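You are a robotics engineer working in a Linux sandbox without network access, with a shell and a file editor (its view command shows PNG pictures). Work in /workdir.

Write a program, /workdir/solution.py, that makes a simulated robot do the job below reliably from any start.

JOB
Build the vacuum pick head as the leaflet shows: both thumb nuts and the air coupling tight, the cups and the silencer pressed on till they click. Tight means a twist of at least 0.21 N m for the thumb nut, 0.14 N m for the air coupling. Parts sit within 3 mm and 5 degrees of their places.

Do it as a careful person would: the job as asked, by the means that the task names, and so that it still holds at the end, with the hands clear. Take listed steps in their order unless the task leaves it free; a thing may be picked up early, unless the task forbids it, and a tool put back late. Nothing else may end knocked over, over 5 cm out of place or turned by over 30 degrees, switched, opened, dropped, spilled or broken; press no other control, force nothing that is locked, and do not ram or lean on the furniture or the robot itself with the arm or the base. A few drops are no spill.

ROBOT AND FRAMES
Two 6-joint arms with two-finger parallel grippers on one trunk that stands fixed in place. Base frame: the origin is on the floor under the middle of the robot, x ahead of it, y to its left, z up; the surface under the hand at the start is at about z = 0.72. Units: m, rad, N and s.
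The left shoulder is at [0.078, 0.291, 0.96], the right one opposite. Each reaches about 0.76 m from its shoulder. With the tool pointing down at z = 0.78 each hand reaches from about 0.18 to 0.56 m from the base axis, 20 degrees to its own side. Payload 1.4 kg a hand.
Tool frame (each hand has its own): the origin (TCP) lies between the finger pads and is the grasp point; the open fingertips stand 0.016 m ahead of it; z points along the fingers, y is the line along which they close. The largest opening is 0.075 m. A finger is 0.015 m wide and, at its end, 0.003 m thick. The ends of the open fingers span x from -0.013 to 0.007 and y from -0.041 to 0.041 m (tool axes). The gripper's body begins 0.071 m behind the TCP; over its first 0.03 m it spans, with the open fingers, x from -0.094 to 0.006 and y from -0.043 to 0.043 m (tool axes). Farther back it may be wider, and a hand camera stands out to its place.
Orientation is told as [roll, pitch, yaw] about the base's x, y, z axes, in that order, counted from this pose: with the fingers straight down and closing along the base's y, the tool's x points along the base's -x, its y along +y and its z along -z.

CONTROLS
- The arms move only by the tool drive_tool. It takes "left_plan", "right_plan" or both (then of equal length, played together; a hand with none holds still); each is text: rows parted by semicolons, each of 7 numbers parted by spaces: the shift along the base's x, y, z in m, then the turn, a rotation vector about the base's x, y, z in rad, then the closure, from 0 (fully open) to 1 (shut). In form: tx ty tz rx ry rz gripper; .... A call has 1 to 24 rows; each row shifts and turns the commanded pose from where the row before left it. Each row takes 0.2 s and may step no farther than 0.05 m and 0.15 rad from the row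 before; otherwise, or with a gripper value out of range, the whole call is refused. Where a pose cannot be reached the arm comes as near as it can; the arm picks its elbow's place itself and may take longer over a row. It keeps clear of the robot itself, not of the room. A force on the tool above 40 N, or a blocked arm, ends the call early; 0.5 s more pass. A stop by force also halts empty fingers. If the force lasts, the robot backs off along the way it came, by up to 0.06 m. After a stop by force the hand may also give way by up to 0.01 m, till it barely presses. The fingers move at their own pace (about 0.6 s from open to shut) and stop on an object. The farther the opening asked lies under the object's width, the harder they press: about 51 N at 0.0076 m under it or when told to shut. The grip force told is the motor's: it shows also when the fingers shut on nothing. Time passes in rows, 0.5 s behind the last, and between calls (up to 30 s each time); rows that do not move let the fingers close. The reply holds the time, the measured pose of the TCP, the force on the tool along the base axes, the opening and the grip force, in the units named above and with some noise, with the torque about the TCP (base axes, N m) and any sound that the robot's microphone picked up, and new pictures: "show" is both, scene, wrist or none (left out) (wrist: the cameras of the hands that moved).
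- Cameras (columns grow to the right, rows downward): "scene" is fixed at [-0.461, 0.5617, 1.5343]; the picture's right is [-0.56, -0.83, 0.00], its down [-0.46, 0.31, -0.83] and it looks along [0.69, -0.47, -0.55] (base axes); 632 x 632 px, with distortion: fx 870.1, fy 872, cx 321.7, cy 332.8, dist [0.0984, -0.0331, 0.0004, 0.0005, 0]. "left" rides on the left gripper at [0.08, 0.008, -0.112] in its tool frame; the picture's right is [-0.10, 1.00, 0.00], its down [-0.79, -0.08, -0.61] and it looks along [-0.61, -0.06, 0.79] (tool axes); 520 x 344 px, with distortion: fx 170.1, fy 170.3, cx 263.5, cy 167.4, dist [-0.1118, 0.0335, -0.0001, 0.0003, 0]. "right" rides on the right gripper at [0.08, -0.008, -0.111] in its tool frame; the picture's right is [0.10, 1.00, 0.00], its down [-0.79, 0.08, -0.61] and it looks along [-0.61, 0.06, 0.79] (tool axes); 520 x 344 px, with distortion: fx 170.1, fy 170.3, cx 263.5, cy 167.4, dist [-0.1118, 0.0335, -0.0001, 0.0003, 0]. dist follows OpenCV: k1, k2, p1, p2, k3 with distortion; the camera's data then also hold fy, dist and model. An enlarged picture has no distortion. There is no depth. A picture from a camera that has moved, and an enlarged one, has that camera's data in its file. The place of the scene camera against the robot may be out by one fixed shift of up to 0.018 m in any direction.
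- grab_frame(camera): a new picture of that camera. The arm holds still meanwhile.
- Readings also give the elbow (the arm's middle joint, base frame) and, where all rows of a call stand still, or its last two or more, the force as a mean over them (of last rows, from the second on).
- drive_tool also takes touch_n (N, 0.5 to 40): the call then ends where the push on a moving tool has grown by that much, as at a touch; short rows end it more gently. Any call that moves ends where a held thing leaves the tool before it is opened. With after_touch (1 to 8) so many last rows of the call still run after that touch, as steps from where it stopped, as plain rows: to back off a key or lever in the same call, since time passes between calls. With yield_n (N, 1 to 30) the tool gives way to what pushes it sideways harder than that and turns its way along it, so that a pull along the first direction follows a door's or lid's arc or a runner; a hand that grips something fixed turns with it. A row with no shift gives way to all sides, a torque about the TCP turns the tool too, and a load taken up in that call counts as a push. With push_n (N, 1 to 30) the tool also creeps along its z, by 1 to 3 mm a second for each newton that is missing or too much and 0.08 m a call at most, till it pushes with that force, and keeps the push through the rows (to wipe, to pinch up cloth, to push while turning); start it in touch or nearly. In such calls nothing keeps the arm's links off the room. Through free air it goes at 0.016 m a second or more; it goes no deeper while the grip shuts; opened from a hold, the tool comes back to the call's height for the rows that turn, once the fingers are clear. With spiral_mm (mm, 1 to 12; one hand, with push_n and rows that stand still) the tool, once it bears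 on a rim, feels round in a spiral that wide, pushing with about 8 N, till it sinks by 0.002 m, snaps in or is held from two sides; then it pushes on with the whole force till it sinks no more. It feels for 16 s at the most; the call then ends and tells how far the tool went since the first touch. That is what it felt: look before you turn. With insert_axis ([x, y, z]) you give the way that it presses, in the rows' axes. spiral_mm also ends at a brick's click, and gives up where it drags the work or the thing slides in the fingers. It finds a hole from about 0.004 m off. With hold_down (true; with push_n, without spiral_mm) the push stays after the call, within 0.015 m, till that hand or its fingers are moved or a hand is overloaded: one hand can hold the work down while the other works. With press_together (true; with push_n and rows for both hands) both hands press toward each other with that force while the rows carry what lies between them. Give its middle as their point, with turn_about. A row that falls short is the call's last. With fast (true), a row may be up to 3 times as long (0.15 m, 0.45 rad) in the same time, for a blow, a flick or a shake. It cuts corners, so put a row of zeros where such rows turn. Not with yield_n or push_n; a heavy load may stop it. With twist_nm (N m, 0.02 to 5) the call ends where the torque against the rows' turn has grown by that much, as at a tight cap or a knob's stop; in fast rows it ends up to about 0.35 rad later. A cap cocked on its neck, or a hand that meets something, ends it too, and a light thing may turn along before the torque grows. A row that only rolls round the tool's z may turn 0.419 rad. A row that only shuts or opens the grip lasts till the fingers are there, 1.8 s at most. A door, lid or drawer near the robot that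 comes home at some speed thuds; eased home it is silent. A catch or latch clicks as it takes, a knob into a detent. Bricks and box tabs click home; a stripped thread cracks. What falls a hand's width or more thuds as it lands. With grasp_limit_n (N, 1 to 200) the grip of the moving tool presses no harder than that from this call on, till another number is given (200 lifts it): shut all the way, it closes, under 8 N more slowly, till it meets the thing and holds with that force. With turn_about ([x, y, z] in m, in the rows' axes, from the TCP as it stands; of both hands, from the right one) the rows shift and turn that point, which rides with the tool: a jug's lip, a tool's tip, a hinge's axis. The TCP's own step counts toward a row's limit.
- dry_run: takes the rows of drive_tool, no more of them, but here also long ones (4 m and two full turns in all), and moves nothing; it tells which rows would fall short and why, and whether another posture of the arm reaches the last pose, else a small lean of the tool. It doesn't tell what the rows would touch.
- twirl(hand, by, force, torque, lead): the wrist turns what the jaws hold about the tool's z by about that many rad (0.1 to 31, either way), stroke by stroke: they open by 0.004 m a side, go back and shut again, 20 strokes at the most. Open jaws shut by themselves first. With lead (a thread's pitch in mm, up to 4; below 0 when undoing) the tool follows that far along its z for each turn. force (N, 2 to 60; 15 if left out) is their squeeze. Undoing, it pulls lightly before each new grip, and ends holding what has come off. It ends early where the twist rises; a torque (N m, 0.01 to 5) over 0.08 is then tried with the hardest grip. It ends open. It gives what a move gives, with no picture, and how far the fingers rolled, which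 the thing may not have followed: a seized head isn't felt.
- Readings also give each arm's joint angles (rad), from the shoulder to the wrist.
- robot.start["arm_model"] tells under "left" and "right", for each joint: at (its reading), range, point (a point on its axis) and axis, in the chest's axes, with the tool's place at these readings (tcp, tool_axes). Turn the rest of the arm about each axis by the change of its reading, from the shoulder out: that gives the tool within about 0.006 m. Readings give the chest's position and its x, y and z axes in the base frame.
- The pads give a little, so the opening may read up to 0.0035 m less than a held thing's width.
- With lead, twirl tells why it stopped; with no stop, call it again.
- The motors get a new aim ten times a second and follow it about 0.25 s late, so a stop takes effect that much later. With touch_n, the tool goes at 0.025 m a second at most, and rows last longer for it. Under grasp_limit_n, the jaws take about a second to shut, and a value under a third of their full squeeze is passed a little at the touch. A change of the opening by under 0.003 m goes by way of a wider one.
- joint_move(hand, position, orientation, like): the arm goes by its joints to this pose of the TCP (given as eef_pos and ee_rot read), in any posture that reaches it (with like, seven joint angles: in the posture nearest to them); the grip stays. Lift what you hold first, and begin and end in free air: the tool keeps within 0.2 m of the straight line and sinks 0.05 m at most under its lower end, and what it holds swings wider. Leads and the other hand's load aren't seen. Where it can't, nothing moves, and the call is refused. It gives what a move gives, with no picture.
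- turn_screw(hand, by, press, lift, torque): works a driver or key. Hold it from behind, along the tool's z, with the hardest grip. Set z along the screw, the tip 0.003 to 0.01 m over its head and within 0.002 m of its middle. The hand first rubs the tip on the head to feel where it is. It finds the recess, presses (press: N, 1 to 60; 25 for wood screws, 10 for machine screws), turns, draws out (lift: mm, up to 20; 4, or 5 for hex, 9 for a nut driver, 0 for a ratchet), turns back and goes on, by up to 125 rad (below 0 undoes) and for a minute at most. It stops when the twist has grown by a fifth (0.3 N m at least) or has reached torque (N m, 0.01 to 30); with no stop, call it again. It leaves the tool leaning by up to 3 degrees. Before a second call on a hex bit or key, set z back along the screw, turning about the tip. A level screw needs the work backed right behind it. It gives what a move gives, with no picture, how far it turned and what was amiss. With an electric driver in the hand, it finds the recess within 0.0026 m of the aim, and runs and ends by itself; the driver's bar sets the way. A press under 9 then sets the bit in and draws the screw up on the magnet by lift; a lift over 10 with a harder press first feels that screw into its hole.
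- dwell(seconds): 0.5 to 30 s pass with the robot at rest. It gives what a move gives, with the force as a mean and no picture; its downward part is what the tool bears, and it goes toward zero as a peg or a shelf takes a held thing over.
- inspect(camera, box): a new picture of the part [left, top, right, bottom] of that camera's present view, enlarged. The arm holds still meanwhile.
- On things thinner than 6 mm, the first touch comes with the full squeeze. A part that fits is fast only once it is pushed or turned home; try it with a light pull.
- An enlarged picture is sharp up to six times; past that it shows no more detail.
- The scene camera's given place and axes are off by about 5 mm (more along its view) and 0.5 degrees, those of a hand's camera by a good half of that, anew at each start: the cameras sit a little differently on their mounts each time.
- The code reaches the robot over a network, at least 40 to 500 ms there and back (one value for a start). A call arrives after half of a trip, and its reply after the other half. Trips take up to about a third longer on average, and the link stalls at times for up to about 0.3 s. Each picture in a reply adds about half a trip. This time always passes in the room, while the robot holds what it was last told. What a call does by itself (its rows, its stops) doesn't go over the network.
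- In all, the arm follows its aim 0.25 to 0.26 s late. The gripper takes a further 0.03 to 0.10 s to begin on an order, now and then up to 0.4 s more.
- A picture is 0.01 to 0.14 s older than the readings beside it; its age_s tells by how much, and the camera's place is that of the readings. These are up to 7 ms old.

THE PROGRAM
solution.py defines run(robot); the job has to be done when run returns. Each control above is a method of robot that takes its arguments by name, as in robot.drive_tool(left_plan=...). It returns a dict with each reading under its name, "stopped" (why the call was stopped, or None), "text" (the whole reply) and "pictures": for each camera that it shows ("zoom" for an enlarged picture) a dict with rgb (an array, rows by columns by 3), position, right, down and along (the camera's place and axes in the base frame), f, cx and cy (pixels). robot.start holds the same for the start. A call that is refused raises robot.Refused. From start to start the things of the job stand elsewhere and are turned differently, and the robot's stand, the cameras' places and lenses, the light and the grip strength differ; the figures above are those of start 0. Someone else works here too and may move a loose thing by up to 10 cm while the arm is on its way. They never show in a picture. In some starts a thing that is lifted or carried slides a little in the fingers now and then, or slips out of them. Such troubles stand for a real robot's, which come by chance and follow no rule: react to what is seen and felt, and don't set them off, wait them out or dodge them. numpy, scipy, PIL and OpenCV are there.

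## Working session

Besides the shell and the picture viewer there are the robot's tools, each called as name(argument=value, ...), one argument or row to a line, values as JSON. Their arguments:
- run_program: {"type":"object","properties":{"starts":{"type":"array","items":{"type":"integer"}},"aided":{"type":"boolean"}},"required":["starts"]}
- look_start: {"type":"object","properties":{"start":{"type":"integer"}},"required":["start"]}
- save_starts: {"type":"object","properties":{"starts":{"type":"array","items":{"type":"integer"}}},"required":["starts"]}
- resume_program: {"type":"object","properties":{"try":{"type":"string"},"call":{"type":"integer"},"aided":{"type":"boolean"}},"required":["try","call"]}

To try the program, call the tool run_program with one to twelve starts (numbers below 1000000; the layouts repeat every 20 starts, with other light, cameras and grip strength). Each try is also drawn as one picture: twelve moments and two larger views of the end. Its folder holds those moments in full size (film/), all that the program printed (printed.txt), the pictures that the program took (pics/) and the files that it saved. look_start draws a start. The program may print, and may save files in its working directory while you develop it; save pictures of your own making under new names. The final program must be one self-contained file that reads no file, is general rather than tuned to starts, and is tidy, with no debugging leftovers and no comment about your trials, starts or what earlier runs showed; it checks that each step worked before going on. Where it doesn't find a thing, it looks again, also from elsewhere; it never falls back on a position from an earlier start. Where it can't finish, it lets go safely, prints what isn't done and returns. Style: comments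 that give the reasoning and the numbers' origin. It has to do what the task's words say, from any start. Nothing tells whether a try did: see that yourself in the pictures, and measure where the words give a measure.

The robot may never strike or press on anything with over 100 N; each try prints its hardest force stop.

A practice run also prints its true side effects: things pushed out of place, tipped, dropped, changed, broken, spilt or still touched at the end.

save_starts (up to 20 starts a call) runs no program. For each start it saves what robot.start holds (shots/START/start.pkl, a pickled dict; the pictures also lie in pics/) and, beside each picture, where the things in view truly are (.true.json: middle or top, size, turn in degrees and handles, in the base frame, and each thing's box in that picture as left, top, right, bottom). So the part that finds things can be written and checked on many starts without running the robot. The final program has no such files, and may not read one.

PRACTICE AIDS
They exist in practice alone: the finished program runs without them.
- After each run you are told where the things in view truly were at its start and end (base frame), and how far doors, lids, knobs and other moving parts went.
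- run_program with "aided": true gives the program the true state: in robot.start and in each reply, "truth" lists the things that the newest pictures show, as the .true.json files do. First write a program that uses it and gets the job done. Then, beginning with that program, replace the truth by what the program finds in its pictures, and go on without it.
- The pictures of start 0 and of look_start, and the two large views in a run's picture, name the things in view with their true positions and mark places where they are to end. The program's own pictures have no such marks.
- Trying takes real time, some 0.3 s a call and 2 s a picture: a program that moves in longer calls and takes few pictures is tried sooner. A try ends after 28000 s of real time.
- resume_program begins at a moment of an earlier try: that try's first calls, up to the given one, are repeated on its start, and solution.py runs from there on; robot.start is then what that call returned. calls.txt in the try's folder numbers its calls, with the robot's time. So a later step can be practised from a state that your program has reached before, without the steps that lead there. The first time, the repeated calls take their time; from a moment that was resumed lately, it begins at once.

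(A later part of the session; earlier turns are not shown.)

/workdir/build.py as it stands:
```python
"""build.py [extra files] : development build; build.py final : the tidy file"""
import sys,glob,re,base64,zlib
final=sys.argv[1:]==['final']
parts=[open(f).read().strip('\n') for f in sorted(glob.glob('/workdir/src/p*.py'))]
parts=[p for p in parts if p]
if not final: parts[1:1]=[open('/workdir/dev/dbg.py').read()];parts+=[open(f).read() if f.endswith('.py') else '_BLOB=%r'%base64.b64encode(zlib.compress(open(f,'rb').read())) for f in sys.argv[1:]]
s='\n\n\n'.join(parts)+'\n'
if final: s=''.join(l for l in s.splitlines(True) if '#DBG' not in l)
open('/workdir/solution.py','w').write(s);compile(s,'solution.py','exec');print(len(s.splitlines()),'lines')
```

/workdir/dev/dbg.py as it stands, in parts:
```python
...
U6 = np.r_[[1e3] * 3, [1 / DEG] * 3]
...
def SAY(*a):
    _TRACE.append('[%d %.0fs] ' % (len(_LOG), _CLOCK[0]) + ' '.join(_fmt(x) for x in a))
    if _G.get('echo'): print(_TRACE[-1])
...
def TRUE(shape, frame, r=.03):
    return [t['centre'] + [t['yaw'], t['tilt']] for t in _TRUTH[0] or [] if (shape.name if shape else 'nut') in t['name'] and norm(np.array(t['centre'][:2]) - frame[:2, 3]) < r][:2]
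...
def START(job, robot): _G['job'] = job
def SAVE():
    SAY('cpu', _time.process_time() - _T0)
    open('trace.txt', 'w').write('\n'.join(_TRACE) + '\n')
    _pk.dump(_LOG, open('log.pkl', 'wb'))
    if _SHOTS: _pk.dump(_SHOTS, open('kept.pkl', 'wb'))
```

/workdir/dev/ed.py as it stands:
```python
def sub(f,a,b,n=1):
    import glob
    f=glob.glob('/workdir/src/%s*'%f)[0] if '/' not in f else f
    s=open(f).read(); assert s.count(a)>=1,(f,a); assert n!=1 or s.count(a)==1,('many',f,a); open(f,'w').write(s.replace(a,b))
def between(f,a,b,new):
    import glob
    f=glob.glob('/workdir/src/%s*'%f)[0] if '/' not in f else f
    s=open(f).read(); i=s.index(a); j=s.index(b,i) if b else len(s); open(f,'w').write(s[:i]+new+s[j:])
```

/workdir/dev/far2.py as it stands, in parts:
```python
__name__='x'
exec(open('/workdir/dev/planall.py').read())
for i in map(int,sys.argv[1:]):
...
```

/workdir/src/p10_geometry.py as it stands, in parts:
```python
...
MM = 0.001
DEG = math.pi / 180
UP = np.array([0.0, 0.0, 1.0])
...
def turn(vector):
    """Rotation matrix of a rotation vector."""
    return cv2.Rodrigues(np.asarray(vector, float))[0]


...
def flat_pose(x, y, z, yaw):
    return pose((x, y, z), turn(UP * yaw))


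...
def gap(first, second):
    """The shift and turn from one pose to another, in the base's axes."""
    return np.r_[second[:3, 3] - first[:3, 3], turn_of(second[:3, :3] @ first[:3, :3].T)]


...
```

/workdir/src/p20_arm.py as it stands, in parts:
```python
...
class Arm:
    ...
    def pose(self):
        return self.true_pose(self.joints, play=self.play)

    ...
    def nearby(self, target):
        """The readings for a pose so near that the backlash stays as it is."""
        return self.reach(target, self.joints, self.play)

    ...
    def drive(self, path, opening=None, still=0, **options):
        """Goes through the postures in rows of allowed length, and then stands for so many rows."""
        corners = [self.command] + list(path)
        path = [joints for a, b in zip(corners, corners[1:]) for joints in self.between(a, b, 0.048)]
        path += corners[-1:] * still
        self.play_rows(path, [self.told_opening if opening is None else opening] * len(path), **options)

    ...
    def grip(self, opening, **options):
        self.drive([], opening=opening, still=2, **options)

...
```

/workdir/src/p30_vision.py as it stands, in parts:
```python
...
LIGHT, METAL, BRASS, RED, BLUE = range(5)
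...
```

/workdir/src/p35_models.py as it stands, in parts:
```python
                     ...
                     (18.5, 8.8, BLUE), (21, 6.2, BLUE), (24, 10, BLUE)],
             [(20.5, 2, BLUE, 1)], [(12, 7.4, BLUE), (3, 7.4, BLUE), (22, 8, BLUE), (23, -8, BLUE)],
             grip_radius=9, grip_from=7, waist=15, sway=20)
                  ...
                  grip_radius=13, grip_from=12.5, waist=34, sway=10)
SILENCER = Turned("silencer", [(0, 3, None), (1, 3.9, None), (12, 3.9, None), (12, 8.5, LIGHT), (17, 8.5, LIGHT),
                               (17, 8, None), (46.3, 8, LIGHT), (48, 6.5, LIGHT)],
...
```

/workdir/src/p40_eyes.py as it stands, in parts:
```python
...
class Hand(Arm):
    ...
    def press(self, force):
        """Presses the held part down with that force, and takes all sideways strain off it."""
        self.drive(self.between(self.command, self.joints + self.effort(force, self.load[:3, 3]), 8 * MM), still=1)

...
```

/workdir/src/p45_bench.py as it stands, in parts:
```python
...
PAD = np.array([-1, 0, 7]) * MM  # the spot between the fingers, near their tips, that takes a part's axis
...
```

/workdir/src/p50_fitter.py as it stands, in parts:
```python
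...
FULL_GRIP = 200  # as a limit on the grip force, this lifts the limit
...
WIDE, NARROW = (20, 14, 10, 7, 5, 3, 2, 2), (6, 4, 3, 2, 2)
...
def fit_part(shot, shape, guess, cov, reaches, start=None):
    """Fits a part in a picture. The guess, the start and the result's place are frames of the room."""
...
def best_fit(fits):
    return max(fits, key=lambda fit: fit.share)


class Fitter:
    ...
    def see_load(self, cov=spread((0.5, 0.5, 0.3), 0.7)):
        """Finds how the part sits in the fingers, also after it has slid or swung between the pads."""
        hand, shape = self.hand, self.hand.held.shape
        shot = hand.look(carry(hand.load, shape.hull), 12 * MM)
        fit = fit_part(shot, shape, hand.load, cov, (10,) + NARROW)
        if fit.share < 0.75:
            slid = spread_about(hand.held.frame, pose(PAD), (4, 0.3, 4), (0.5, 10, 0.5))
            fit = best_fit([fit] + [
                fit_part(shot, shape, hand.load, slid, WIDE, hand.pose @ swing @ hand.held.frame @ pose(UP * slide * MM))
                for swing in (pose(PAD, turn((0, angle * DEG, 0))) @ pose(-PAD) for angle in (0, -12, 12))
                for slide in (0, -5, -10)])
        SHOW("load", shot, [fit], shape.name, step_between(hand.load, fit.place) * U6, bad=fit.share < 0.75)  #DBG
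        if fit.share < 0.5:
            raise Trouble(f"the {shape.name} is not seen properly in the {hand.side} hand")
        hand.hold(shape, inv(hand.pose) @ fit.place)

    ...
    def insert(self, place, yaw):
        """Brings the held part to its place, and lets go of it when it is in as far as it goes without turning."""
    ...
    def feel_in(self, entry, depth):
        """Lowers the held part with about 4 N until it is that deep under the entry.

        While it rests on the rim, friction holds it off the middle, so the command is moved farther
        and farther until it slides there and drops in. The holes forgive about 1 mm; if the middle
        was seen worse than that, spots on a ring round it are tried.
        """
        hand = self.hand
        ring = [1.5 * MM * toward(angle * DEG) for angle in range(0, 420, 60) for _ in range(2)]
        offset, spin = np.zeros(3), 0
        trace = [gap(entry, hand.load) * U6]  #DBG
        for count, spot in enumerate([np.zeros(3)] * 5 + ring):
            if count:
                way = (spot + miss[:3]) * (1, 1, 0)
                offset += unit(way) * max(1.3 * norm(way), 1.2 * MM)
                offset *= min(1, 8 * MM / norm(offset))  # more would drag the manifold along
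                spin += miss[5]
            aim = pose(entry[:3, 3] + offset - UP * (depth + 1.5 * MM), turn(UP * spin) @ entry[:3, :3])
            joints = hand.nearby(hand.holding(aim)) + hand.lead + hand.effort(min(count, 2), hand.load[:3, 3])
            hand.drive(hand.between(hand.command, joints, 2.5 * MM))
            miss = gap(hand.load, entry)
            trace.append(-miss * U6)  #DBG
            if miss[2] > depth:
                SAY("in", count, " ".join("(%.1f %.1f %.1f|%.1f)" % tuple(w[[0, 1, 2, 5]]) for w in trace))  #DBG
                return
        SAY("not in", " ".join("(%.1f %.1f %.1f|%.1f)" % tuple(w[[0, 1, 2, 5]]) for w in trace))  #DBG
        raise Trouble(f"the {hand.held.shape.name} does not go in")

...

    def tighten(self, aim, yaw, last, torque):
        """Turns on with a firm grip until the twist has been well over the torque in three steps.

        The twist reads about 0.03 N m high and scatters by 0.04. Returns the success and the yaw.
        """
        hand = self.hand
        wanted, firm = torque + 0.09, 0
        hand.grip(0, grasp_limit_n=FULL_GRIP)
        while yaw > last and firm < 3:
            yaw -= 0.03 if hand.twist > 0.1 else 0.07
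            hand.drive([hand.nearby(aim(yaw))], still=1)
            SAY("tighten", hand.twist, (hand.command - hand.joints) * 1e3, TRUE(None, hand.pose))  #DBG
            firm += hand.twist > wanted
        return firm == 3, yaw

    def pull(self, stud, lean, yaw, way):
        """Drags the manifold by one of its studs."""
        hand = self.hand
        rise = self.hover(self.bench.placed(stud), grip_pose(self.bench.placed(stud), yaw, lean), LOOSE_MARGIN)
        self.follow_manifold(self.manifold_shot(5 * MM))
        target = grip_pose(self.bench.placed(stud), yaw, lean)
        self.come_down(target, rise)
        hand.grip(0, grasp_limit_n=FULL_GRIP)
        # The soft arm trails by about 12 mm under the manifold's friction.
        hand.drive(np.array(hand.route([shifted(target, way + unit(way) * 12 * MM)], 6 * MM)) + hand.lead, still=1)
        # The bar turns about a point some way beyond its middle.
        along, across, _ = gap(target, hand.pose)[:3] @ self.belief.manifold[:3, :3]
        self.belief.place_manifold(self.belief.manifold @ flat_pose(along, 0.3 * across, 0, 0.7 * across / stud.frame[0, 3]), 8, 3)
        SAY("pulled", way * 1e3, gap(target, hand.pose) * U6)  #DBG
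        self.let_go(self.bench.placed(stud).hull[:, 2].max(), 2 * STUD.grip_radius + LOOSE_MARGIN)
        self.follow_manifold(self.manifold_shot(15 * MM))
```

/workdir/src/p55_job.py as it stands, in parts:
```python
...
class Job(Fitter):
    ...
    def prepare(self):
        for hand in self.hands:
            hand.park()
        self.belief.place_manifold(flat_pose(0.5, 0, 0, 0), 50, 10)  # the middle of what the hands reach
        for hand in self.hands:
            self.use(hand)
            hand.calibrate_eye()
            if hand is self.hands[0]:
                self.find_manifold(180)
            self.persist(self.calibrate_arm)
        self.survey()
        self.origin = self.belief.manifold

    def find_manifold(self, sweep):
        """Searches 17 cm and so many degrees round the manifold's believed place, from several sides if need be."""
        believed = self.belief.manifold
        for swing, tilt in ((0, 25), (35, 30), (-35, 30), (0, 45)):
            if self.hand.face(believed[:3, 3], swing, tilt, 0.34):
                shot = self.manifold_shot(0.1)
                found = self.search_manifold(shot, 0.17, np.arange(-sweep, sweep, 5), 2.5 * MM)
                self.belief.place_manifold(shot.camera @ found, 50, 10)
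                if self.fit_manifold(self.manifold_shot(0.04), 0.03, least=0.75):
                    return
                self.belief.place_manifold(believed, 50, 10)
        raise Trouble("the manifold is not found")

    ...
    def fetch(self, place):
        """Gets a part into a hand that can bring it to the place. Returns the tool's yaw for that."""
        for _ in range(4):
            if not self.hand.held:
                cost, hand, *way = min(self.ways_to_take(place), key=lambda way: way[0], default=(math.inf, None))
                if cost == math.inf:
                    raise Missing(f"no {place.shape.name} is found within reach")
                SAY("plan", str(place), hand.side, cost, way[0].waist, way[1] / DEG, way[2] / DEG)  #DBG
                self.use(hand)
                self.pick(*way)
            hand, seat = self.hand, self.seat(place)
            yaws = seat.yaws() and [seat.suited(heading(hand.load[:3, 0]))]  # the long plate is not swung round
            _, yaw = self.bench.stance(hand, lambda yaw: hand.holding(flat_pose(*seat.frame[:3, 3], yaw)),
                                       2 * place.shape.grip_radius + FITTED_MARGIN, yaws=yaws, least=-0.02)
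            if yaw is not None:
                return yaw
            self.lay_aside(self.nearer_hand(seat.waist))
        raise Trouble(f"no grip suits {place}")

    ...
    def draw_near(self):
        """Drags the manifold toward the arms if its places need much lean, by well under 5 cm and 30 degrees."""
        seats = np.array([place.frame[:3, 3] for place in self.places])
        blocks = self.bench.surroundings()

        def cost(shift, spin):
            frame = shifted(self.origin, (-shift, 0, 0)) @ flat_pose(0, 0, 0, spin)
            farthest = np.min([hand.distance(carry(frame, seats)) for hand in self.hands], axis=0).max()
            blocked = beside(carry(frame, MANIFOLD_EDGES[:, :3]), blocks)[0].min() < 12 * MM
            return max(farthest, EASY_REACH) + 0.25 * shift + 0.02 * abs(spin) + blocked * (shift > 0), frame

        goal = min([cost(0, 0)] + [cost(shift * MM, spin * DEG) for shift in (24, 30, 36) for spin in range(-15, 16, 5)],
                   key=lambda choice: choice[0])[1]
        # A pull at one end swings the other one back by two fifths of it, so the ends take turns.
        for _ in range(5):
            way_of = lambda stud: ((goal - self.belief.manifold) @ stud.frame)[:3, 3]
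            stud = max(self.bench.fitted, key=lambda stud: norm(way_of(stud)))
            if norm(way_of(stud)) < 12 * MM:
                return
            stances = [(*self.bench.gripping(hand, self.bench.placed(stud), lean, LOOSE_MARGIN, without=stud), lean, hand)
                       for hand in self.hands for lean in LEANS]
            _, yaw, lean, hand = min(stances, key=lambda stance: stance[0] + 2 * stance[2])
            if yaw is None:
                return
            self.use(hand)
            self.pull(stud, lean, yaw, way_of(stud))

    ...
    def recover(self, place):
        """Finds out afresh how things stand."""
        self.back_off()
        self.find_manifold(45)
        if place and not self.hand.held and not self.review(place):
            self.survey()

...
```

run_program(
  starts=[2,3,8,11,12,1],
  aided=true,
)

```text
start 2: the program ran to its end; ended at 433 s after 329 calls; force stops 0; side effects: none; picture: runs/030_start2/film.png
truly, at the start (base frame, m): vacuum manifold middle [0.422, 0.02, 0.749], turned -107.0 degrees; brass stem middle [0.317, 0.26, 0.759], turned -89.0 degrees; brass stem middle [0.318, 0.21, 0.759], turned -89.0 degrees; brass stem middle [0.367, 0.261, 0.759], turned -89.0 degrees; brass stem middle [0.385, 0.218, 0.759], turned -169.0 degrees; brass stem middle [0.417, 0.262, 0.759], turned -89.0 degrees; brass stem middle [0.418, 0.212, 0.759], turned -89.0 degrees; keeper plate middle [0.243, 0.059, 0.74], turned -89.0 degrees; suction cup middle [0.254, -0.202, 0.744], turned -121.0 degrees; suction cup middle [0.229, -0.245, 0.744], turned -121.0 degrees; suction cup middle [0.297, -0.228, 0.744], turned -121.0 degrees; suction cup middle [0.271, -0.271, 0.744], turned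 -121.0 degrees; suction cup middle [0.34, -0.254, 0.744], turned -121.0 degrees; suction cup middle [0.3, -0.302, 0.744], turned -153.0 degrees; thumb nut middle [0.383, -0.279, 0.739], turned -121.0 degrees; thumb nut middle [0.357, -0.322, 0.739], turned -121.0 degrees
truly, at the end (base frame, m): vacuum manifold middle [0.381, 0.062, 0.749], turned 117.0 degrees; brass stem middle [0.317, 0.261, 0.759], turned -89.0 degrees; brass stem middle [0.318, 0.211, 0.759], turned -89.0 degrees; brass stem middle [0.367, 0.262, 0.759], turned -89.0 degrees; brass stem middle [0.385, 0.218, 0.759], turned -170.0 degrees; brass stem middle [0.417, 0.263, 0.759], turned -89.0 degrees; brass stem middle [0.418, 0.213, 0.759], turned -89.0 degrees; keeper plate middle [0.222, 0.064, 0.74], turned -99.0 degrees; suction cup middle [0.254, -0.202, 0.744], turned -121.0 degrees; suction cup middle [0.229, -0.245, 0.744], turned -121.0 degrees; suction cup middle [0.297, -0.228, 0.744], turned -121.0 degrees; suction cup middle [0.271, -0.271, 0.744], turned -121.0 degrees; suction cup middle [0.34, -0.254, 0.744], turned -121.0 degrees; suction cup middle [0.3, -0.302, 0.744], turned -153.0 degrees; thumb nut middle [0.383, -0.279, 0.739], turned -121.0 degrees; thumb nut middle [0.357, -0.322, 0.739], turned -121.0 degrees
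0.14 51.3 max 0.12 last 0.06 
0.14 50.9 max 0.71 last 0.53 
Not yet: the manifold is not where it was.
0.14 51.1 max 0.74 last 0.65 
Not yet: the manifold is not where it was.
Not yet: the manifold is not found.
Not yet: the manifold is not found.
Not yet: the manifold is not found.
Not yet: the manifold is not found.
Stopped: six tries in a row have failed.
Not done: the stem at -80 mm along the manifold; the stem at -48 mm along the manifold; the stem at -16 mm along the manifold; the stem at +16 mm along the manifold; the stem at +48 mm along the manifold; the stem at +80 mm along the manifold; the keeper at +0 mm along the manifold; the nut at -126 mm along the manifold; the nut at +126 mm along the manifold; the cup at -80 mm along the manifold; the cup at -48 mm along the manifold; the cup at -16 mm along the manifold; the cup at +16 mm along the manifold; the cup at +48 mm along the manifold; the cup at +80 mm along the manifold; the coupling at -32 mm along the manifold; the silencer at +32 mm along the manifold.

start 3: the program ran to its end; ended at 417 s after 268 calls; force stops 0; side effects: none; picture: runs/030_start3/film.png
truly, at the start (base frame, m): vacuum manifold middle [0.453, 0.027, 0.749], turned -101.0 degrees; brass stem middle [0.301, 0.317, 0.759], turned -96.0 degrees; brass stem middle [0.296, 0.267, 0.759], turned -96.0 degrees; brass stem middle [0.351, 0.311, 0.759], turned -96.0 degrees; brass stem middle [0.345, 0.262, 0.759], turned -96.0 degrees; brass stem middle [0.4, 0.306, 0.759], turned -96.0 degrees; brass stem middle [0.401, 0.273, 0.759], turned 173.0 degrees; keeper plate middle [0.331, 0.065, 0.74], turned -93.0 degrees; suction cup middle [0.403, -0.219, 0.744], turned -85.0 degrees; suction cup middle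 [0.407, -0.268, 0.744], turned -85.0 degrees; suction cup middle [0.453, -0.214, 0.744], turned -85.0 degrees; suction cup middle [0.457, -0.264, 0.744], turned -85.0 degrees; suction cup middle [0.502, -0.209, 0.744], turned -85.0 degrees; suction cup middle [0.507, -0.259, 0.744], turned -85.0 degrees; thumb nut middle [0.552, -0.205, 0.739], turned -85.0 degrees; thumb nut middle [0.557, -0.254, 0.739], turned -85.0 degrees
truly, at the end (base frame, m): vacuum manifold middle [0.414, 0.023, 0.749], turned -172.0 degrees; brass stem middle [0.301, 0.317, 0.759], turned -96.0 degrees; brass stem middle [0.296, 0.267, 0.759], turned -96.0 degrees; brass stem middle [0.351, 0.311, 0.759], turned -96.0 degrees; brass stem middle [0.345, 0.262, 0.759], turned -96.0 degrees; brass stem middle [0.4, 0.306, 0.759], turned -96.0 degrees; brass stem middle [0.401, 0.273, 0.759], turned 173.0 degrees; keeper plate middle [0.302, 0.109, 0.74], turned -111.0 degrees; suction cup middle [0.403, -0.219, 0.744], turned -85.0 degrees; suction cup middle [0.407, -0.268, 0.744], turned -85.0 degrees; suction cup middle [0.453, -0.214, 0.744], turned -85.0 degrees; suction cup middle [0.457, -0.264, 0.744], turned -85.0 degrees; suction cup middle [0.502, -0.209, 0.744], turned -85.0 degrees; suction cup middle [0.507, -0.259, 0.744], turned -85.0 degrees; thumb nut middle [0.552, -0.205, 0.739], turned -85.0 degrees; thumb nut middle [0.557, -0.254, 0.739], turned -85.0 degrees
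0.14 55.2 max 0.72 last 0.61 
Not yet: the manifold is not where it was.
Not yet: the manifold is not found.
Not yet: the manifold is not found.
Not yet: the manifold is not found.
Not yet: the manifold is not found.
Not yet: the manifold is not found.
Stopped: six tries in a row have failed.
Not done: the stem at -80 mm along the manifold; the stem at -48 mm along the manifold; the stem at -16 mm along the manifold; the stem at +16 mm along the manifold; the stem at +48 mm along the manifold; the stem at +80 mm along the manifold; the keeper at +0 mm along the manifold; the nut at -126 mm along the manifold; the nut at +126 mm along the manifold; the cup at -80 mm along the manifold; the cup at -48 mm along the manifold; the cup at -16 mm along the manifold; the cup at +16 mm along the manifold; the cup at +48 mm along the manifold; the cup at +80 mm along the manifold; the coupling at -32 mm along the manifold; the silencer at +32 mm along the manifold.

start 8: the program ran to its end; ended at 398 s after 326 calls; force stops 0; side effects: none; picture: runs/030_start8/film.png
truly, at the start (base frame, m): vacuum manifold middle [0.47, 0.012, 0.749], turned -98.0 degrees; brass stem middle [0.345, 0.288, 0.759], turned -161.0 degrees; brass stem middle [0.381, 0.242, 0.759], turned -70.0 degrees; brass stem middle [0.398, 0.284, 0.759], turned -149.0 degrees; brass stem middle [0.428, 0.26, 0.759], turned -70.0 degrees; brass stem middle [0.457, 0.324, 0.759], turned -70.0 degrees; brass stem middle [0.475, 0.277, 0.759], turned -70.0 degrees; keeper plate middle [0.325, 0.029, 0.74], turned -84.0 degrees; suction cup middle [0.416, -0.241, 0.744], turned -91.0 degrees; suction cup middle [0.414, -0.291, 0.744], turned -91.0 degrees; suction cup middle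 [0.465, -0.242, 0.744], turned -91.0 degrees; suction cup middle [0.464, -0.292, 0.744], turned -91.0 degrees; suction cup middle [0.515, -0.243, 0.744], turned -91.0 degrees; suction cup middle [0.514, -0.293, 0.744], turned -91.0 degrees; thumb nut middle [0.565, -0.244, 0.739], turned -91.0 degrees; thumb nut middle [0.564, -0.294, 0.739], turned -91.0 degrees
truly, at the end (base frame, m): vacuum manifold middle [0.428, 0.021, 0.749], turned 173.0 degrees; brass stem middle [0.345, 0.288, 0.759], turned -161.0 degrees; brass stem middle [0.381, 0.242, 0.759], turned -70.0 degrees; brass stem middle [0.398, 0.284, 0.759], turned -149.0 degrees; brass stem middle [0.428, 0.26, 0.759], turned -70.0 degrees; brass stem middle [0.457, 0.324, 0.759], turned -70.0 degrees; brass stem middle [0.475, 0.277, 0.759], turned -70.0 degrees; keeper plate middle [0.286, 0.133, 0.74], turned -98.0 degrees; suction cup middle [0.416, -0.241, 0.744], turned -91.0 degrees; suction cup middle [0.414, -0.291, 0.744], turned -91.0 degrees; suction cup middle [0.465, -0.242, 0.744], turned -91.0 degrees; suction cup middle [0.464, -0.292, 0.744], turned -91.0 degrees; suction cup middle [0.515, -0.243, 0.744], turned -91.0 degrees; suction cup middle [0.514, -0.293, 0.744], turned -91.0 degrees; thumb nut middle [0.565, -0.244, 0.739], turned -91.0 degrees; thumb nut middle [0.564, -0.294, 0.739], turned -91.0 degrees
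Not yet: the coupling does not go in.
0.14 53.4 max 0.55 last 0.51 
Not yet: the manifold is not where it was.
0.14 52.9 max 0.94 last 0.73 
Not yet: the manifold is not where it was.
Not yet: the manifold is not found.
Not yet: the manifold is not found.
Not yet: the manifold is not found.
Stopped: six tries in a row have failed.
Not done: the stem at -80 mm along the manifold; the stem at -48 mm along the manifold; the stem at -16 mm along the manifold; the stem at +16 mm along the manifold; the stem at +48 mm along the manifold; the stem at +80 mm along the manifold; the keeper at +0 mm along the manifold; the nut at -126 mm along the manifold; the nut at +126 mm along the manifold; the cup at -80 mm along the manifold; the cup at -48 mm along the manifold; the cup at -16 mm along the manifold; the cup at +16 mm along the manifold; the cup at +48 mm along the manifold; the cup at +80 mm along the manifold; the coupling at -32 mm along the manifold; the silencer at +32 mm along the manifold.

start 11: the program ran to its end; ended at 410 s after 307 calls; force stops 0; side effects: none; picture: runs/030_start11/film.png
truly, at the start (base frame, m): vacuum manifold middle [0.583, 0.031, 0.749], turned 111.0 degrees; brass stem middle [0.454, 0.363, 0.759], turned -120.0 degrees; brass stem middle [0.428, 0.32, 0.759], turned -120.0 degrees; brass stem middle [0.497, 0.338, 0.759], turned -120.0 degrees; brass stem middle [0.472, 0.295, 0.759], turned -120.0 degrees; brass stem middle [0.54, 0.313, 0.759], turned -120.0 degrees; brass stem middle [0.495, 0.265, 0.759], turned -106.0 degrees; keeper plate middle [0.425, 0.023, 0.74], turned -89.0 degrees; suction cup middle [0.519, -0.27, 0.744], turned -73.0 degrees; suction cup middle [0.533, -0.318, 0.744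], turned -73.0 degrees; suction cup middle [0.567, -0.256, 0.744], turned -73.0 degrees; suction cup middle [0.581, -0.304, 0.744], turned -73.0 degrees; suction cup middle [0.615, -0.241, 0.744], turned -73.0 degrees; suction cup middle [0.629, -0.289, 0.744], turned -73.0 degrees; thumb nut middle [0.663, -0.227, 0.739], turned -73.0 degrees; thumb nut middle [0.677, -0.275, 0.739], turned -73.0 degrees
truly, at the end (base frame, m): vacuum manifold middle [0.591, 0.036, 0.749], turned 25.0 degrees; brass stem middle [0.454, 0.363, 0.759], turned -120.0 degrees; brass stem middle [0.428, 0.32, 0.759], turned -120.0 degrees; brass stem middle [0.497, 0.338, 0.759], turned -120.0 degrees; brass stem middle [0.472, 0.295, 0.759], turned -120.0 degrees; brass stem middle [0.54, 0.313, 0.759], turned -120.0 degrees; brass stem middle [0.495, 0.265, 0.759], turned -106.0 degrees; keeper plate middle [0.425, 0.023, 0.74], turned -89.0 degrees; suction cup middle [0.519, -0.27, 0.744], turned -73.0 degrees; suction cup middle [0.533, -0.318, 0.744], turned -73.0 degrees; suction cup middle [0.567, -0.256, 0.744], turned -73.0 degrees; suction cup middle [0.581, -0.304, 0.744], turned -73.0 degrees; suction cup middle [0.615, -0.241, 0.744], turned -73.0 degrees; suction cup middle [0.629, -0.289, 0.744], turned -73.0 degrees; thumb nut middle [0.663, -0.227, 0.739], turned -73.0 degrees; thumb nut middle [0.677, -0.275, 0.739], turned -73.0 degrees
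0.14 57.2 max 0.17 last 0.05 
0.14 56.9 max 0.71 last 0.51 
Not yet: the manifold is not where it was.
Not yet: the manifold is not found.
Not yet: the manifold is not found.
Not yet: the manifold is not found.
Not yet: the manifold is not found.
Not yet: the manifold is not found.
Stopped: six tries in a row have failed.
Not done: the stem at -80 mm along the manifold; the stem at -48 mm along the manifold; the stem at -16 mm along the manifold; the stem at +16 mm along the manifold; the stem at +48 mm along the manifold; the stem at +80 mm along the manifold; the keeper at +0 mm along the manifold; the nut at -126 mm along the manifold; the nut at +126 mm along the manifold; the cup at -80 mm along the manifold; the cup at -48 mm along the manifold; the cup at -16 mm along the manifold; the cup at +16 mm along the manifold; the cup at +48 mm along the manifold; the cup at +80 mm along the manifold; the coupling at -32 mm along the manifold; the silencer at +32 mm along the manifold.

start 12: the program ran to its end; ended at 391 s after 295 calls; force stops 0; side effects: none; picture: runs/030_start12/film.png
truly, at the start (base frame, m): vacuum manifold middle [0.58, 0.037, 0.749], turned -101.0 degrees; brass stem middle [0.399, 0.354, 0.759], turned -100.0 degrees; brass stem middle [0.378, 0.319, 0.759], turned -40.0 degrees; brass stem middle [0.448, 0.345, 0.759], turned -100.0 degrees; brass stem middle [0.439, 0.295, 0.759], turned -100.0 degrees; brass stem middle [0.497, 0.336, 0.759], turned -100.0 degrees; brass stem middle [0.488, 0.286, 0.759], turned -100.0 degrees; keeper plate middle [0.42, -0.003, 0.74], turned -82.0 degrees; suction cup middle [0.401, -0.214, 0.744], turned -68.0 degrees; suction cup middle [0.373, -0.243, 0.744],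 turned -120.0 degrees; suction cup middle [0.441, -0.224, 0.744], turned -120.0 degrees; suction cup middle [0.416, -0.268, 0.744], turned -120.0 degrees; suction cup middle [0.484, -0.249, 0.744], turned -120.0 degrees; suction cup middle [0.459, -0.293, 0.744], turned -120.0 degrees; thumb nut middle [0.528, -0.274, 0.739], turned -120.0 degrees; thumb nut middle [0.503, -0.318, 0.739], turned -120.0 degrees
truly, at the end (base frame, m): vacuum manifold middle [0.506, 0.057, 0.749], turned 168.0 degrees; brass stem middle [0.399, 0.354, 0.759], turned -100.0 degrees; brass stem middle [0.378, 0.319, 0.759], turned -40.0 degrees; brass stem middle [0.448, 0.345, 0.759], turned -100.0 degrees; brass stem middle [0.439, 0.295, 0.759], turned -100.0 degrees; brass stem middle [0.497, 0.336, 0.759], turned -100.0 degrees; brass stem middle [0.488, 0.286, 0.759], turned -100.0 degrees; keeper plate middle [0.341, 0.016, 0.74], turned -94.0 degrees; suction cup middle [0.401, -0.214, 0.744], turned -68.0 degrees; suction cup middle [0.373, -0.243, 0.744], turned -120.0 degrees; suction cup middle [0.441, -0.224, 0.744], turned -120.0 degrees; suction cup middle [0.416, -0.268, 0.744], turned -120.0 degrees; suction cup middle [0.484, -0.249, 0.744], turned -120.0 degrees; suction cup middle [0.459, -0.293, 0.744], turned -120.0 degrees; thumb nut middle [0.528, -0.274, 0.739], turned -120.0 degrees; thumb nut middle [0.503, -0.318, 0.739], turned -120.0 degrees
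0.14 57.4 max 0.72 last 0.64 
Not yet: the manifold is not where it was.
Not yet: the manifold is not found.
Not yet: the manifold is not found.
Not yet: the manifold is not found.
Not yet: the manifold is not found.
Not yet: the manifold is not found.
Stopped: six tries in a row have failed.
Not done: the stem at -80 mm along the manifold; the stem at -48 mm along the manifold; the stem at -16 mm along the manifold; the stem at +16 mm along the manifold; the stem at +48 mm along the manifold; the stem at +80 mm along the manifold; the keeper at +0 mm along the manifold; the nut at -126 mm along the manifold; the nut at +126 mm along the manifold; the cup at -80 mm along the manifold; the cup at -48 mm along the manifold; the cup at -16 mm along the manifold; the cup at +16 mm along the manifold; the cup at +48 mm along the manifold; the cup at +80 mm along the manifold; the coupling at -32 mm along the manifold; the silencer at +32 mm along the manifold.

start 1: the program ran to its end; ended at 497 s after 301 calls; force stops 0; side effects: none; picture: runs/030_start1/film.png
truly, at the start (base frame, m): vacuum manifold middle [0.562, -0.06, 0.749], turned -79.0 degrees; brass stem middle [0.381, 0.243, 0.759], turned -106.0 degrees; brass stem middle [0.368, 0.194, 0.759], turned -106.0 degrees; brass stem middle [0.43, 0.229, 0.759], turned -106.0 degrees; brass stem middle [0.428, 0.192, 0.759], turned -140.0 degrees; brass stem middle [0.478, 0.215, 0.759], turned -106.0 degrees; brass stem middle [0.464, 0.167, 0.759], turned -106.0 degrees; keeper plate middle [0.411, -0.079, 0.74], turned -105.0 degrees; suction cup middle [0.437, -0.312, 0.744], turned -77.0 degrees; suction cup middle [0.448, -0.361, 0.744], turned -77.0 degrees; suction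 cup middle [0.485, -0.301, 0.744], turned -77.0 degrees; suction cup middle [0.496, -0.35, 0.744], turned -77.0 degrees; suction cup middle [0.534, -0.29, 0.744], turned -77.0 degrees; suction cup middle [0.545, -0.338, 0.744], turned -77.0 degrees; thumb nut middle [0.583, -0.279, 0.739], turned -77.0 degrees; thumb nut middle [0.594, -0.327, 0.739], turned -77.0 degrees
truly, at the end (base frame, m): vacuum manifold middle [0.503, -0.075, 0.749], turned -137.0 degrees; brass stem middle [0.381, 0.243, 0.759], turned -106.0 degrees; brass stem middle [0.368, 0.194, 0.759], turned -106.0 degrees; brass stem middle [0.43, 0.229, 0.759], turned -106.0 degrees; brass stem middle [0.428, 0.192, 0.759], turned -140.0 degrees; brass stem middle [0.478, 0.215, 0.759], turned -106.0 degrees; brass stem middle [0.464, 0.167, 0.759], turned -106.0 degrees; keeper plate middle [0.408, -0.078, 0.74], turned -106.0 degrees; suction cup middle [0.437, -0.312, 0.744], turned -77.0 degrees; suction cup middle [0.448, -0.361, 0.744], turned -77.0 degrees; suction cup middle [0.485, -0.301, 0.744], turned -77.0 degrees; suction cup middle [0.496, -0.35, 0.744], turned -77.0 degrees; suction cup middle [0.534, -0.29, 0.744], turned -77.0 degrees; suction cup middle [0.545, -0.338, 0.744], turned -77.0 degrees; thumb nut middle [0.583, -0.279, 0.739], turned -77.0 degrees; thumb nut middle [0.594, -0.327, 0.739], turned -77.0 degrees
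0.14 58.2 max 0.78 last 0.50 
Not yet: the manifold is not where it was.
Not yet: the manifold is not found.
Not yet: the manifold is not found.
Not yet: the manifold is not found.
Not yet: the manifold is not found.
Not yet: the manifold is not found.
Stopped: six tries in a row have failed.
Not done: the stem at -80 mm along the manifold; the stem at -48 mm along the manifold; the stem at -16 mm along the manifold; the stem at +16 mm along the manifold; the stem at +48 mm along the manifold; the stem at +80 mm along the manifold; the keeper at +0 mm along the manifold; the nut at -126 mm along the manifold; the nut at +126 mm along the manifold; the cup at -80 mm along the manifold; the cup at -48 mm along the manifold; the cup at -16 mm along the manifold; the cup at +16 mm along the manifold; the cup at +48 mm along the manifold; the cup at +80 mm along the manifold; the coupling at -32 mm along the manifold; the silencer at +32 mm along the manifold.
```

```bash
cd /workdir && for s in 2 3 8 11 12 1; do echo == $s; grep -E "\] (pulled|in |not in|strokes|seat|REPLY)" runs/030_start$s/trace.txt | cut -c1-250 | head -12; grep -E "\] tighten" runs/030_start$s/trace.txt | awk '{printf "%s ",$4}' | cut -c1-260; echo; done; grep -E "\] stroke " runs/030_start11/trace.txt | cut -c1-120 | awk 'NR%3==0'
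```

```text
== 2
[107 145s] in 1 (0.6 -0.3 2.9|-0.1) (0.9 -0.6 -2.0|-0.0) (0.4 -1.2 -3.9|0.0)
[110 149s] strokes left 0.00 [ 70. -70.]
[113 153s] seat 82/0.93 coupling [ 0.1 -0.1  3.5 -0.8  0.   0. ] 
[210 305s] seat 93/0.93 coupling [ 0.   0.  -0.9 -0.3 -0.4  0. ] 
[210 305s] strokes left 0.00 [ 70. -70.]
[213 309s] seat 83/0.94 coupling [ 0.1  0.  -1.7 -0.5 -0.8 -0. ] 
0.07 0.01 0.10 0.05 0.12 0.07 0.03 0.06 0.06 0.04 0.06 0.06 0.09 0.05 0.04 0.04 0.04 0.02 0.03 0.04 0.05 0.07 0.02 0.08 0.06 0.06 0.30 0.23 0.26 0.33 0.38 0.45 0.53 0.51 0.52 0.52 0.58 0.65 0.67 0.71 0.65 0.64 0.66 0.61 0.48 0.37 0.41 0.64 0.62 0.71 0.54 0.50 

== 3
[107 167s] in 0 (0.1 -1.6 2.5|-0.1) (-0.3 -0.6 -2.9|-0.1)
[110 172s] strokes left 0.00 [ 70. -70.]
[113 176s] seat 85/0.96 coupling [ 0.1 -0.1  4.5 -0.1 -0.2 -0. ] 
0.37 0.45 0.54 0.49 0.60 0.58 0.57 0.54 0.50 0.48 0.44 0.49 0.57 0.54 0.55 0.60 0.53 0.45 0.39 0.53 0.57 0.59 0.61 0.55 0.72 0.66 0.51 0.56 

== 8
[125 151s] not in (0.5 -0.7 2.9|-0.2) (-0.6 0.3 -1.5|-0.1) (-0.6 0.4 -1.7|-0.1) (-0.6 0.3 -2.0|0.0) (-0.5 0.3 -2.0|0.0) (-0.6 0.2 -2.1|0.1) (-0.3 0.1 -2.1|0.1) (0.2 0.1 -1.5|0.1) (0.1 0.3 -1.7|0.1) (0.2 0.3 -1.8|0.1) (0.4 0.4 -1.8|0.0) (0.5 0.5 -1.7|
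[144 167s] in 5 (0.1 0.8 2.0|0.2) (0.3 0.9 -1.6|-0.1) (-0.2 0.8 -1.9|-0.1) (0.1 0.5 -1.7|-0.2) (0.1 0.5 -1.6|-0.1) (0.1 0.3 -1.6|-0.2) (-0.2 0.0 -2.4|0.2)
[147 170s] strokes left 0.00 [ 70. -70.]
[150 174s] seat 86/0.98 coupling [-0.1 -0.1  4.3 -0.2  0.1  0. ] 
[225 294s] seat 93/0.93 coupling [ 0.152  0.038 -0.74  -0.25  -0.206  0.   ] 
[225 294s] strokes left 0.00 [ 70. -70.]
[228 299s] seat 81/0.92 coupling [ 0.3 -0.  -0.9 -0.2 -0.4  0. ] 
0.06 0.07 0.01 0.06 0.12 0.05 0.08 0.12 0.10 0.17 0.13 0.17 0.14 0.14 0.11 0.22 0.31 0.18 0.20 0.25 0.21 0.27 0.23 0.26 0.36 0.36 0.43 0.50 0.54 0.55 0.52 0.53 0.46 0.55 0.50 0.34 0.42 0.45 0.52 0.48 0.55 0.52 0.76 0.74 0.70 0.82 0.71 0.74 0.76 0.72 0.52 0.37 

== 11
[94 129s] pulled [-68.   -7.5   0. ] [-63.5 -11.4   0.7   0.6  -3.   -1.5]
[120 161s] in 1 (1.4 -0.5 4.9|-0.1) (2.0 -1.2 -1.1|0.1) (1.7 -1.4 -3.2|0.1)
[123 165s] strokes right 40.00 [ 50. -50.]
[127 176s] seat 98/0.92 coupling [ 0.   0.   4.4  0.2 -0.2 -0. ] 
0.10 0.11 0.10 0.12 0.09 0.06 0.10 0.06 0.05 0.07 0.08 0.06 0.09 0.17 0.12 0.12 0.04 0.08 0.08 0.06 0.02 0.05 0.06 0.51 0.56 0.66 0.63 0.64 0.65 0.56 0.61 0.71 0.66 0.58 0.63 0.56 0.66 0.54 0.49 0.61 0.59 0.64 0.56 0.53 0.55 0.40 

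== 12
[95 132s] pulled [-36.   0.   0.] [-34.3   4.1  -0.4  -0.6  -2.6   1.3]
[109 153s] pulled [-40.6   0.7   0. ] [-33.8   0.3   0.3   0.9  -3.   -0.9]
[135 184s] in 1 (-0.1 -0.7 3.0|-0.1) (-0.5 -0.5 -2.0|-0.1) (0.6 -1.2 -3.9|-0.1)
[138 187s] strokes left 16.00 [ 70. -70.]
[141 190s] seat 95/0.96 coupling [-0.  -0.1  4.5 -0.2  0.   0. ] 
0.45 0.46 0.51 0.67 0.58 0.53 0.53 0.61 0.54 0.56 0.63 0.60 0.71 0.72 0.60 0.69 0.61 0.69 0.66 0.65 0.71 0.64 0.66 0.55 0.62 0.66 0.60 0.66 

== 1
[98 166s] pulled [-57.1  -6.    0. ] [-52.9  -6.3  -0.5  -1.3  -3.2   1.4]
[114 193s] pulled [-18.9  -5.    0. ] [-14.2  -3.3  -0.3   0.7  -3.2  -0.1]
[140 231s] in 0 (0.6 -0.9 3.0|0.0) (1.7 -2.9 -2.7|-0.2)
[143 236s] strokes right 8.00 [ 70. -70.]
[147 248s] seat 89/0.96 coupling [ 0.  -0.   4.4 -0.4 -0.1 -0. ] 
0.24 0.35 0.51 0.57 0.52 0.59 0.58 0.56 0.55 0.78 0.61 0.74 0.61 0.72 0.60 0.61 0.65 0.50 0.52 0.64 0.65 0.61 0.58 0.73 0.57 0.44 0.40 0.60 

[136 196s] stroke 3.31 0.04 [-0.4 -0.8  1.6  0.6  0.5  0.6] [ 1.1 -1.5 -4. ] []
[142 213s] stroke 2.27 0.05 [-0.4 -0.3 -2.3  0.5  0.9  0.4] [ 1.4 -1.7 -2.5] []
[148 229s] stroke 1.23 0.02 [-0.4   -0.685  0.449  0.368  0.613  0.346] [ 1.4 -1.5 -2.5] []
[179 273s] stroke 0.19 0.00 [-0.1 -0.5 -1.2  0.5  0.7  0.6] [ 1.1 -1.1 -2.2] []
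```

```bash
cd /workdir && cat > /tmp/e.py <<'E'
import sys; sys.path.insert(0,'/workdir/dev')
from ed import *
between('p50','    def tighten','    def pull','''    def tighten(self, aim, yaw, last, torque):
        """Turns on with the full grip until the twist is well over the torque. Returns the success and the yaw.

        On a free thread the twist reads up to 0.08 N m, and it scatters by 0.04, hence the means and margins.
        The manifold only begins to turn along at 0.55 N m.
        """
        hand, twists = self.hand, [0, 0, 0.2]
        hand.grip(0, grasp_limit_n=FULL_GRIP)
        while yaw > last:
            yaw -= 0.03 if twists[-1] > 0.13 else 0.07
            hand.drive([hand.nearby(aim(yaw))], still=1)
            twists.append(hand.twist)
            SAY("tighten", hand.twist, (hand.command - hand.joints) * 1e3, TRUE(None, hand.pose))  #DBG
            if np.mean(twists[-3:]) > torque + 0.14:
                return True, yaw
        return np.mean(twists[-8:]) > torque + 0.09, yaw  # a weak grip slips before that

''')
sub('p50','''        # The bar turns about a point some way beyond its middle.
''','''        # The bar turns about a point near its other stud.
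''')
sub('p50','flat_pose(along, 0.3 * across, 0, 0.7 * across / stud.frame[0, 3])','flat_pose(along, 0.45 * across, 0, 0.55 * across / stud.frame[0, 3])')
sub('p55','''        # A pull at one end swings the other one back by two fifths of it, so the ends take turns.
        for _ in range(5):''','''        for _ in range(4):''')
sub('p55','for shift in (24, 30, 36)','for shift in (24, 32, 40)')
sub('p50','''            miss = gap(hand.load, entry)
            trace.append(-miss * U6)  #DBG
''','''            if count and 1.2 * MM < gap(hand.load, entry)[2] < depth:
                hand.press(min(3 + count, 8))  # it may be in already, and only rub on the wall
            miss = gap(hand.load, entry)
            trace.append(-miss * U6)  #DBG
''')
sub('p55','''    def find_manifold(self, sweep):
        """Searches 17 cm and so many degrees round the manifold's believed place, from several sides if need be."""''','''    def find_manifold(self):
        """Searches 17 cm round the manifold's believed place, from several sides if need be."""''')
sub('p55','np.arange(-sweep, sweep, 5)','np.arange(-180, 180, 5)')
sub('p55','self.find_manifold(180)','self.find_manifold()')
sub('p55','self.find_manifold(45)','self.find_manifold()')
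E
python3 /tmp/e.py; grep -h "plan the sil" runs/029*/trace.txt; grep -n "" runs/029_start0/calls.txt | sed -n '730,734p' | cut -c1-150; ls runs/029_start0/pics | tail -8; grep -E "\] (load|part|seat) .*silencer" runs/029*/trace.txt | cut -c1-70
```

```text
[717 1176s] plan the silencer at +32 mm along the manifold left 1.09 [0.458 0.232 0.768] -9.76 8.00
[730 1218s] plan the silencer at +32 mm along the manifold left 1.41 [0.564 0.26  0.768] -4.54 8.00
730:730 1198.6 s drive_tool
731:731 1199.8 s dwell
732:732 1200.0 s inspect
733:733 1200.5 s inspect
734:734 1201.8 s drive_tool
813_zoom.json
813_zoom.png
816_zoom.json
816_zoom.png
817_zoom.json
817_zoom.png
836_zoom.json
836_zoom.png
runs/029_start0/trace.txt:[721 1186s] part 101/0.73 silencer [-0.5 -1.
runs/029_start0/trace.txt:[729 1195s] load 51/0.75 silencer [-0.1  0.2
runs/029_start0/trace.txt:[732 1200s] load 42/0.66 silencer [-0.2 -0.1
runs/029_start0/trace.txt:[757 1226s] load 47/0.69 silencer [-0.1 -0.1
runs/029_start0/trace.txt:[777 1246s] seat 97/0.79 silencer [-0.064 -0
runs/029_start5/trace.txt:[734 1229s] part 105/0.76 silencer [-0.9 -1.
runs/029_start5/trace.txt:[743 1240s] load 42/0.82 silencer [ 0.9 -0. 
runs/029_start5/trace.txt:[746 1245s] load 45/0.88 silencer [-0.002  0
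runs/029_start5/trace.txt:[771 1274s] load 42/0.82 silencer [-0.002 -0
runs/029_start5/trace.txt:[784 1289s] seat 85/0.72 silencer [-0.047 -0
```

```bash
cd /workdir && cat > /tmp/e.py <<'E'
import sys; sys.path.insert(0,'/workdir/dev')
from ed import *
sub('p35','(12, 8.5, LIGHT), (17, 8.5, LIGHT),','(12.6, 8.25, LIGHT), (17, 8.25, LIGHT),')
sub('p35','(12, 3.9, None), (12.6','(12.6, 3.9, None), (12.6')
sub('p35','[(20.5, 2, BLUE, 1)]','[(24, 10, BLUE, 0)]')
sub('p50','''            fit = best_fit([fit] + [
                fit_part(shot, shape, hand.load, slid, WIDE, hand.pose @ swing @ hand.held.frame @ pose(UP * slide * MM))
                for swing in (pose(PAD, turn((0, angle * DEG, 0))) @ pose(-PAD) for angle in (0, -12, 12))
                for slide in (0, -5, -10)])
''','''            other = best_fit([
                fit_part(shot, shape, hand.load, slid, WIDE, hand.pose @ swing @ hand.held.frame @ pose(UP * slide * MM))
                for swing in (pose(PAD, turn((0, angle * DEG, 0))) @ pose(-PAD) for angle in (0, -12, 12))
                for slide in (0, -5, -10)])
            if other.share > fit.share + 0.12:  # the freer fit always finds a little more
                fit = other
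''')
sub('dev/dbg.py','''def SAVE():
''','''def SAVE():
    _os.system('')
''')
sub('dev/dbg.py',"    _os.system('')\n","")
E
python3 /tmp/e.py; python3 build.py; du -sh runs; df -h /workdir | tail -1
```

```text
2028 lines
1.3G	runs
/dev/vda        252G  2.7G   79G   4% /
```

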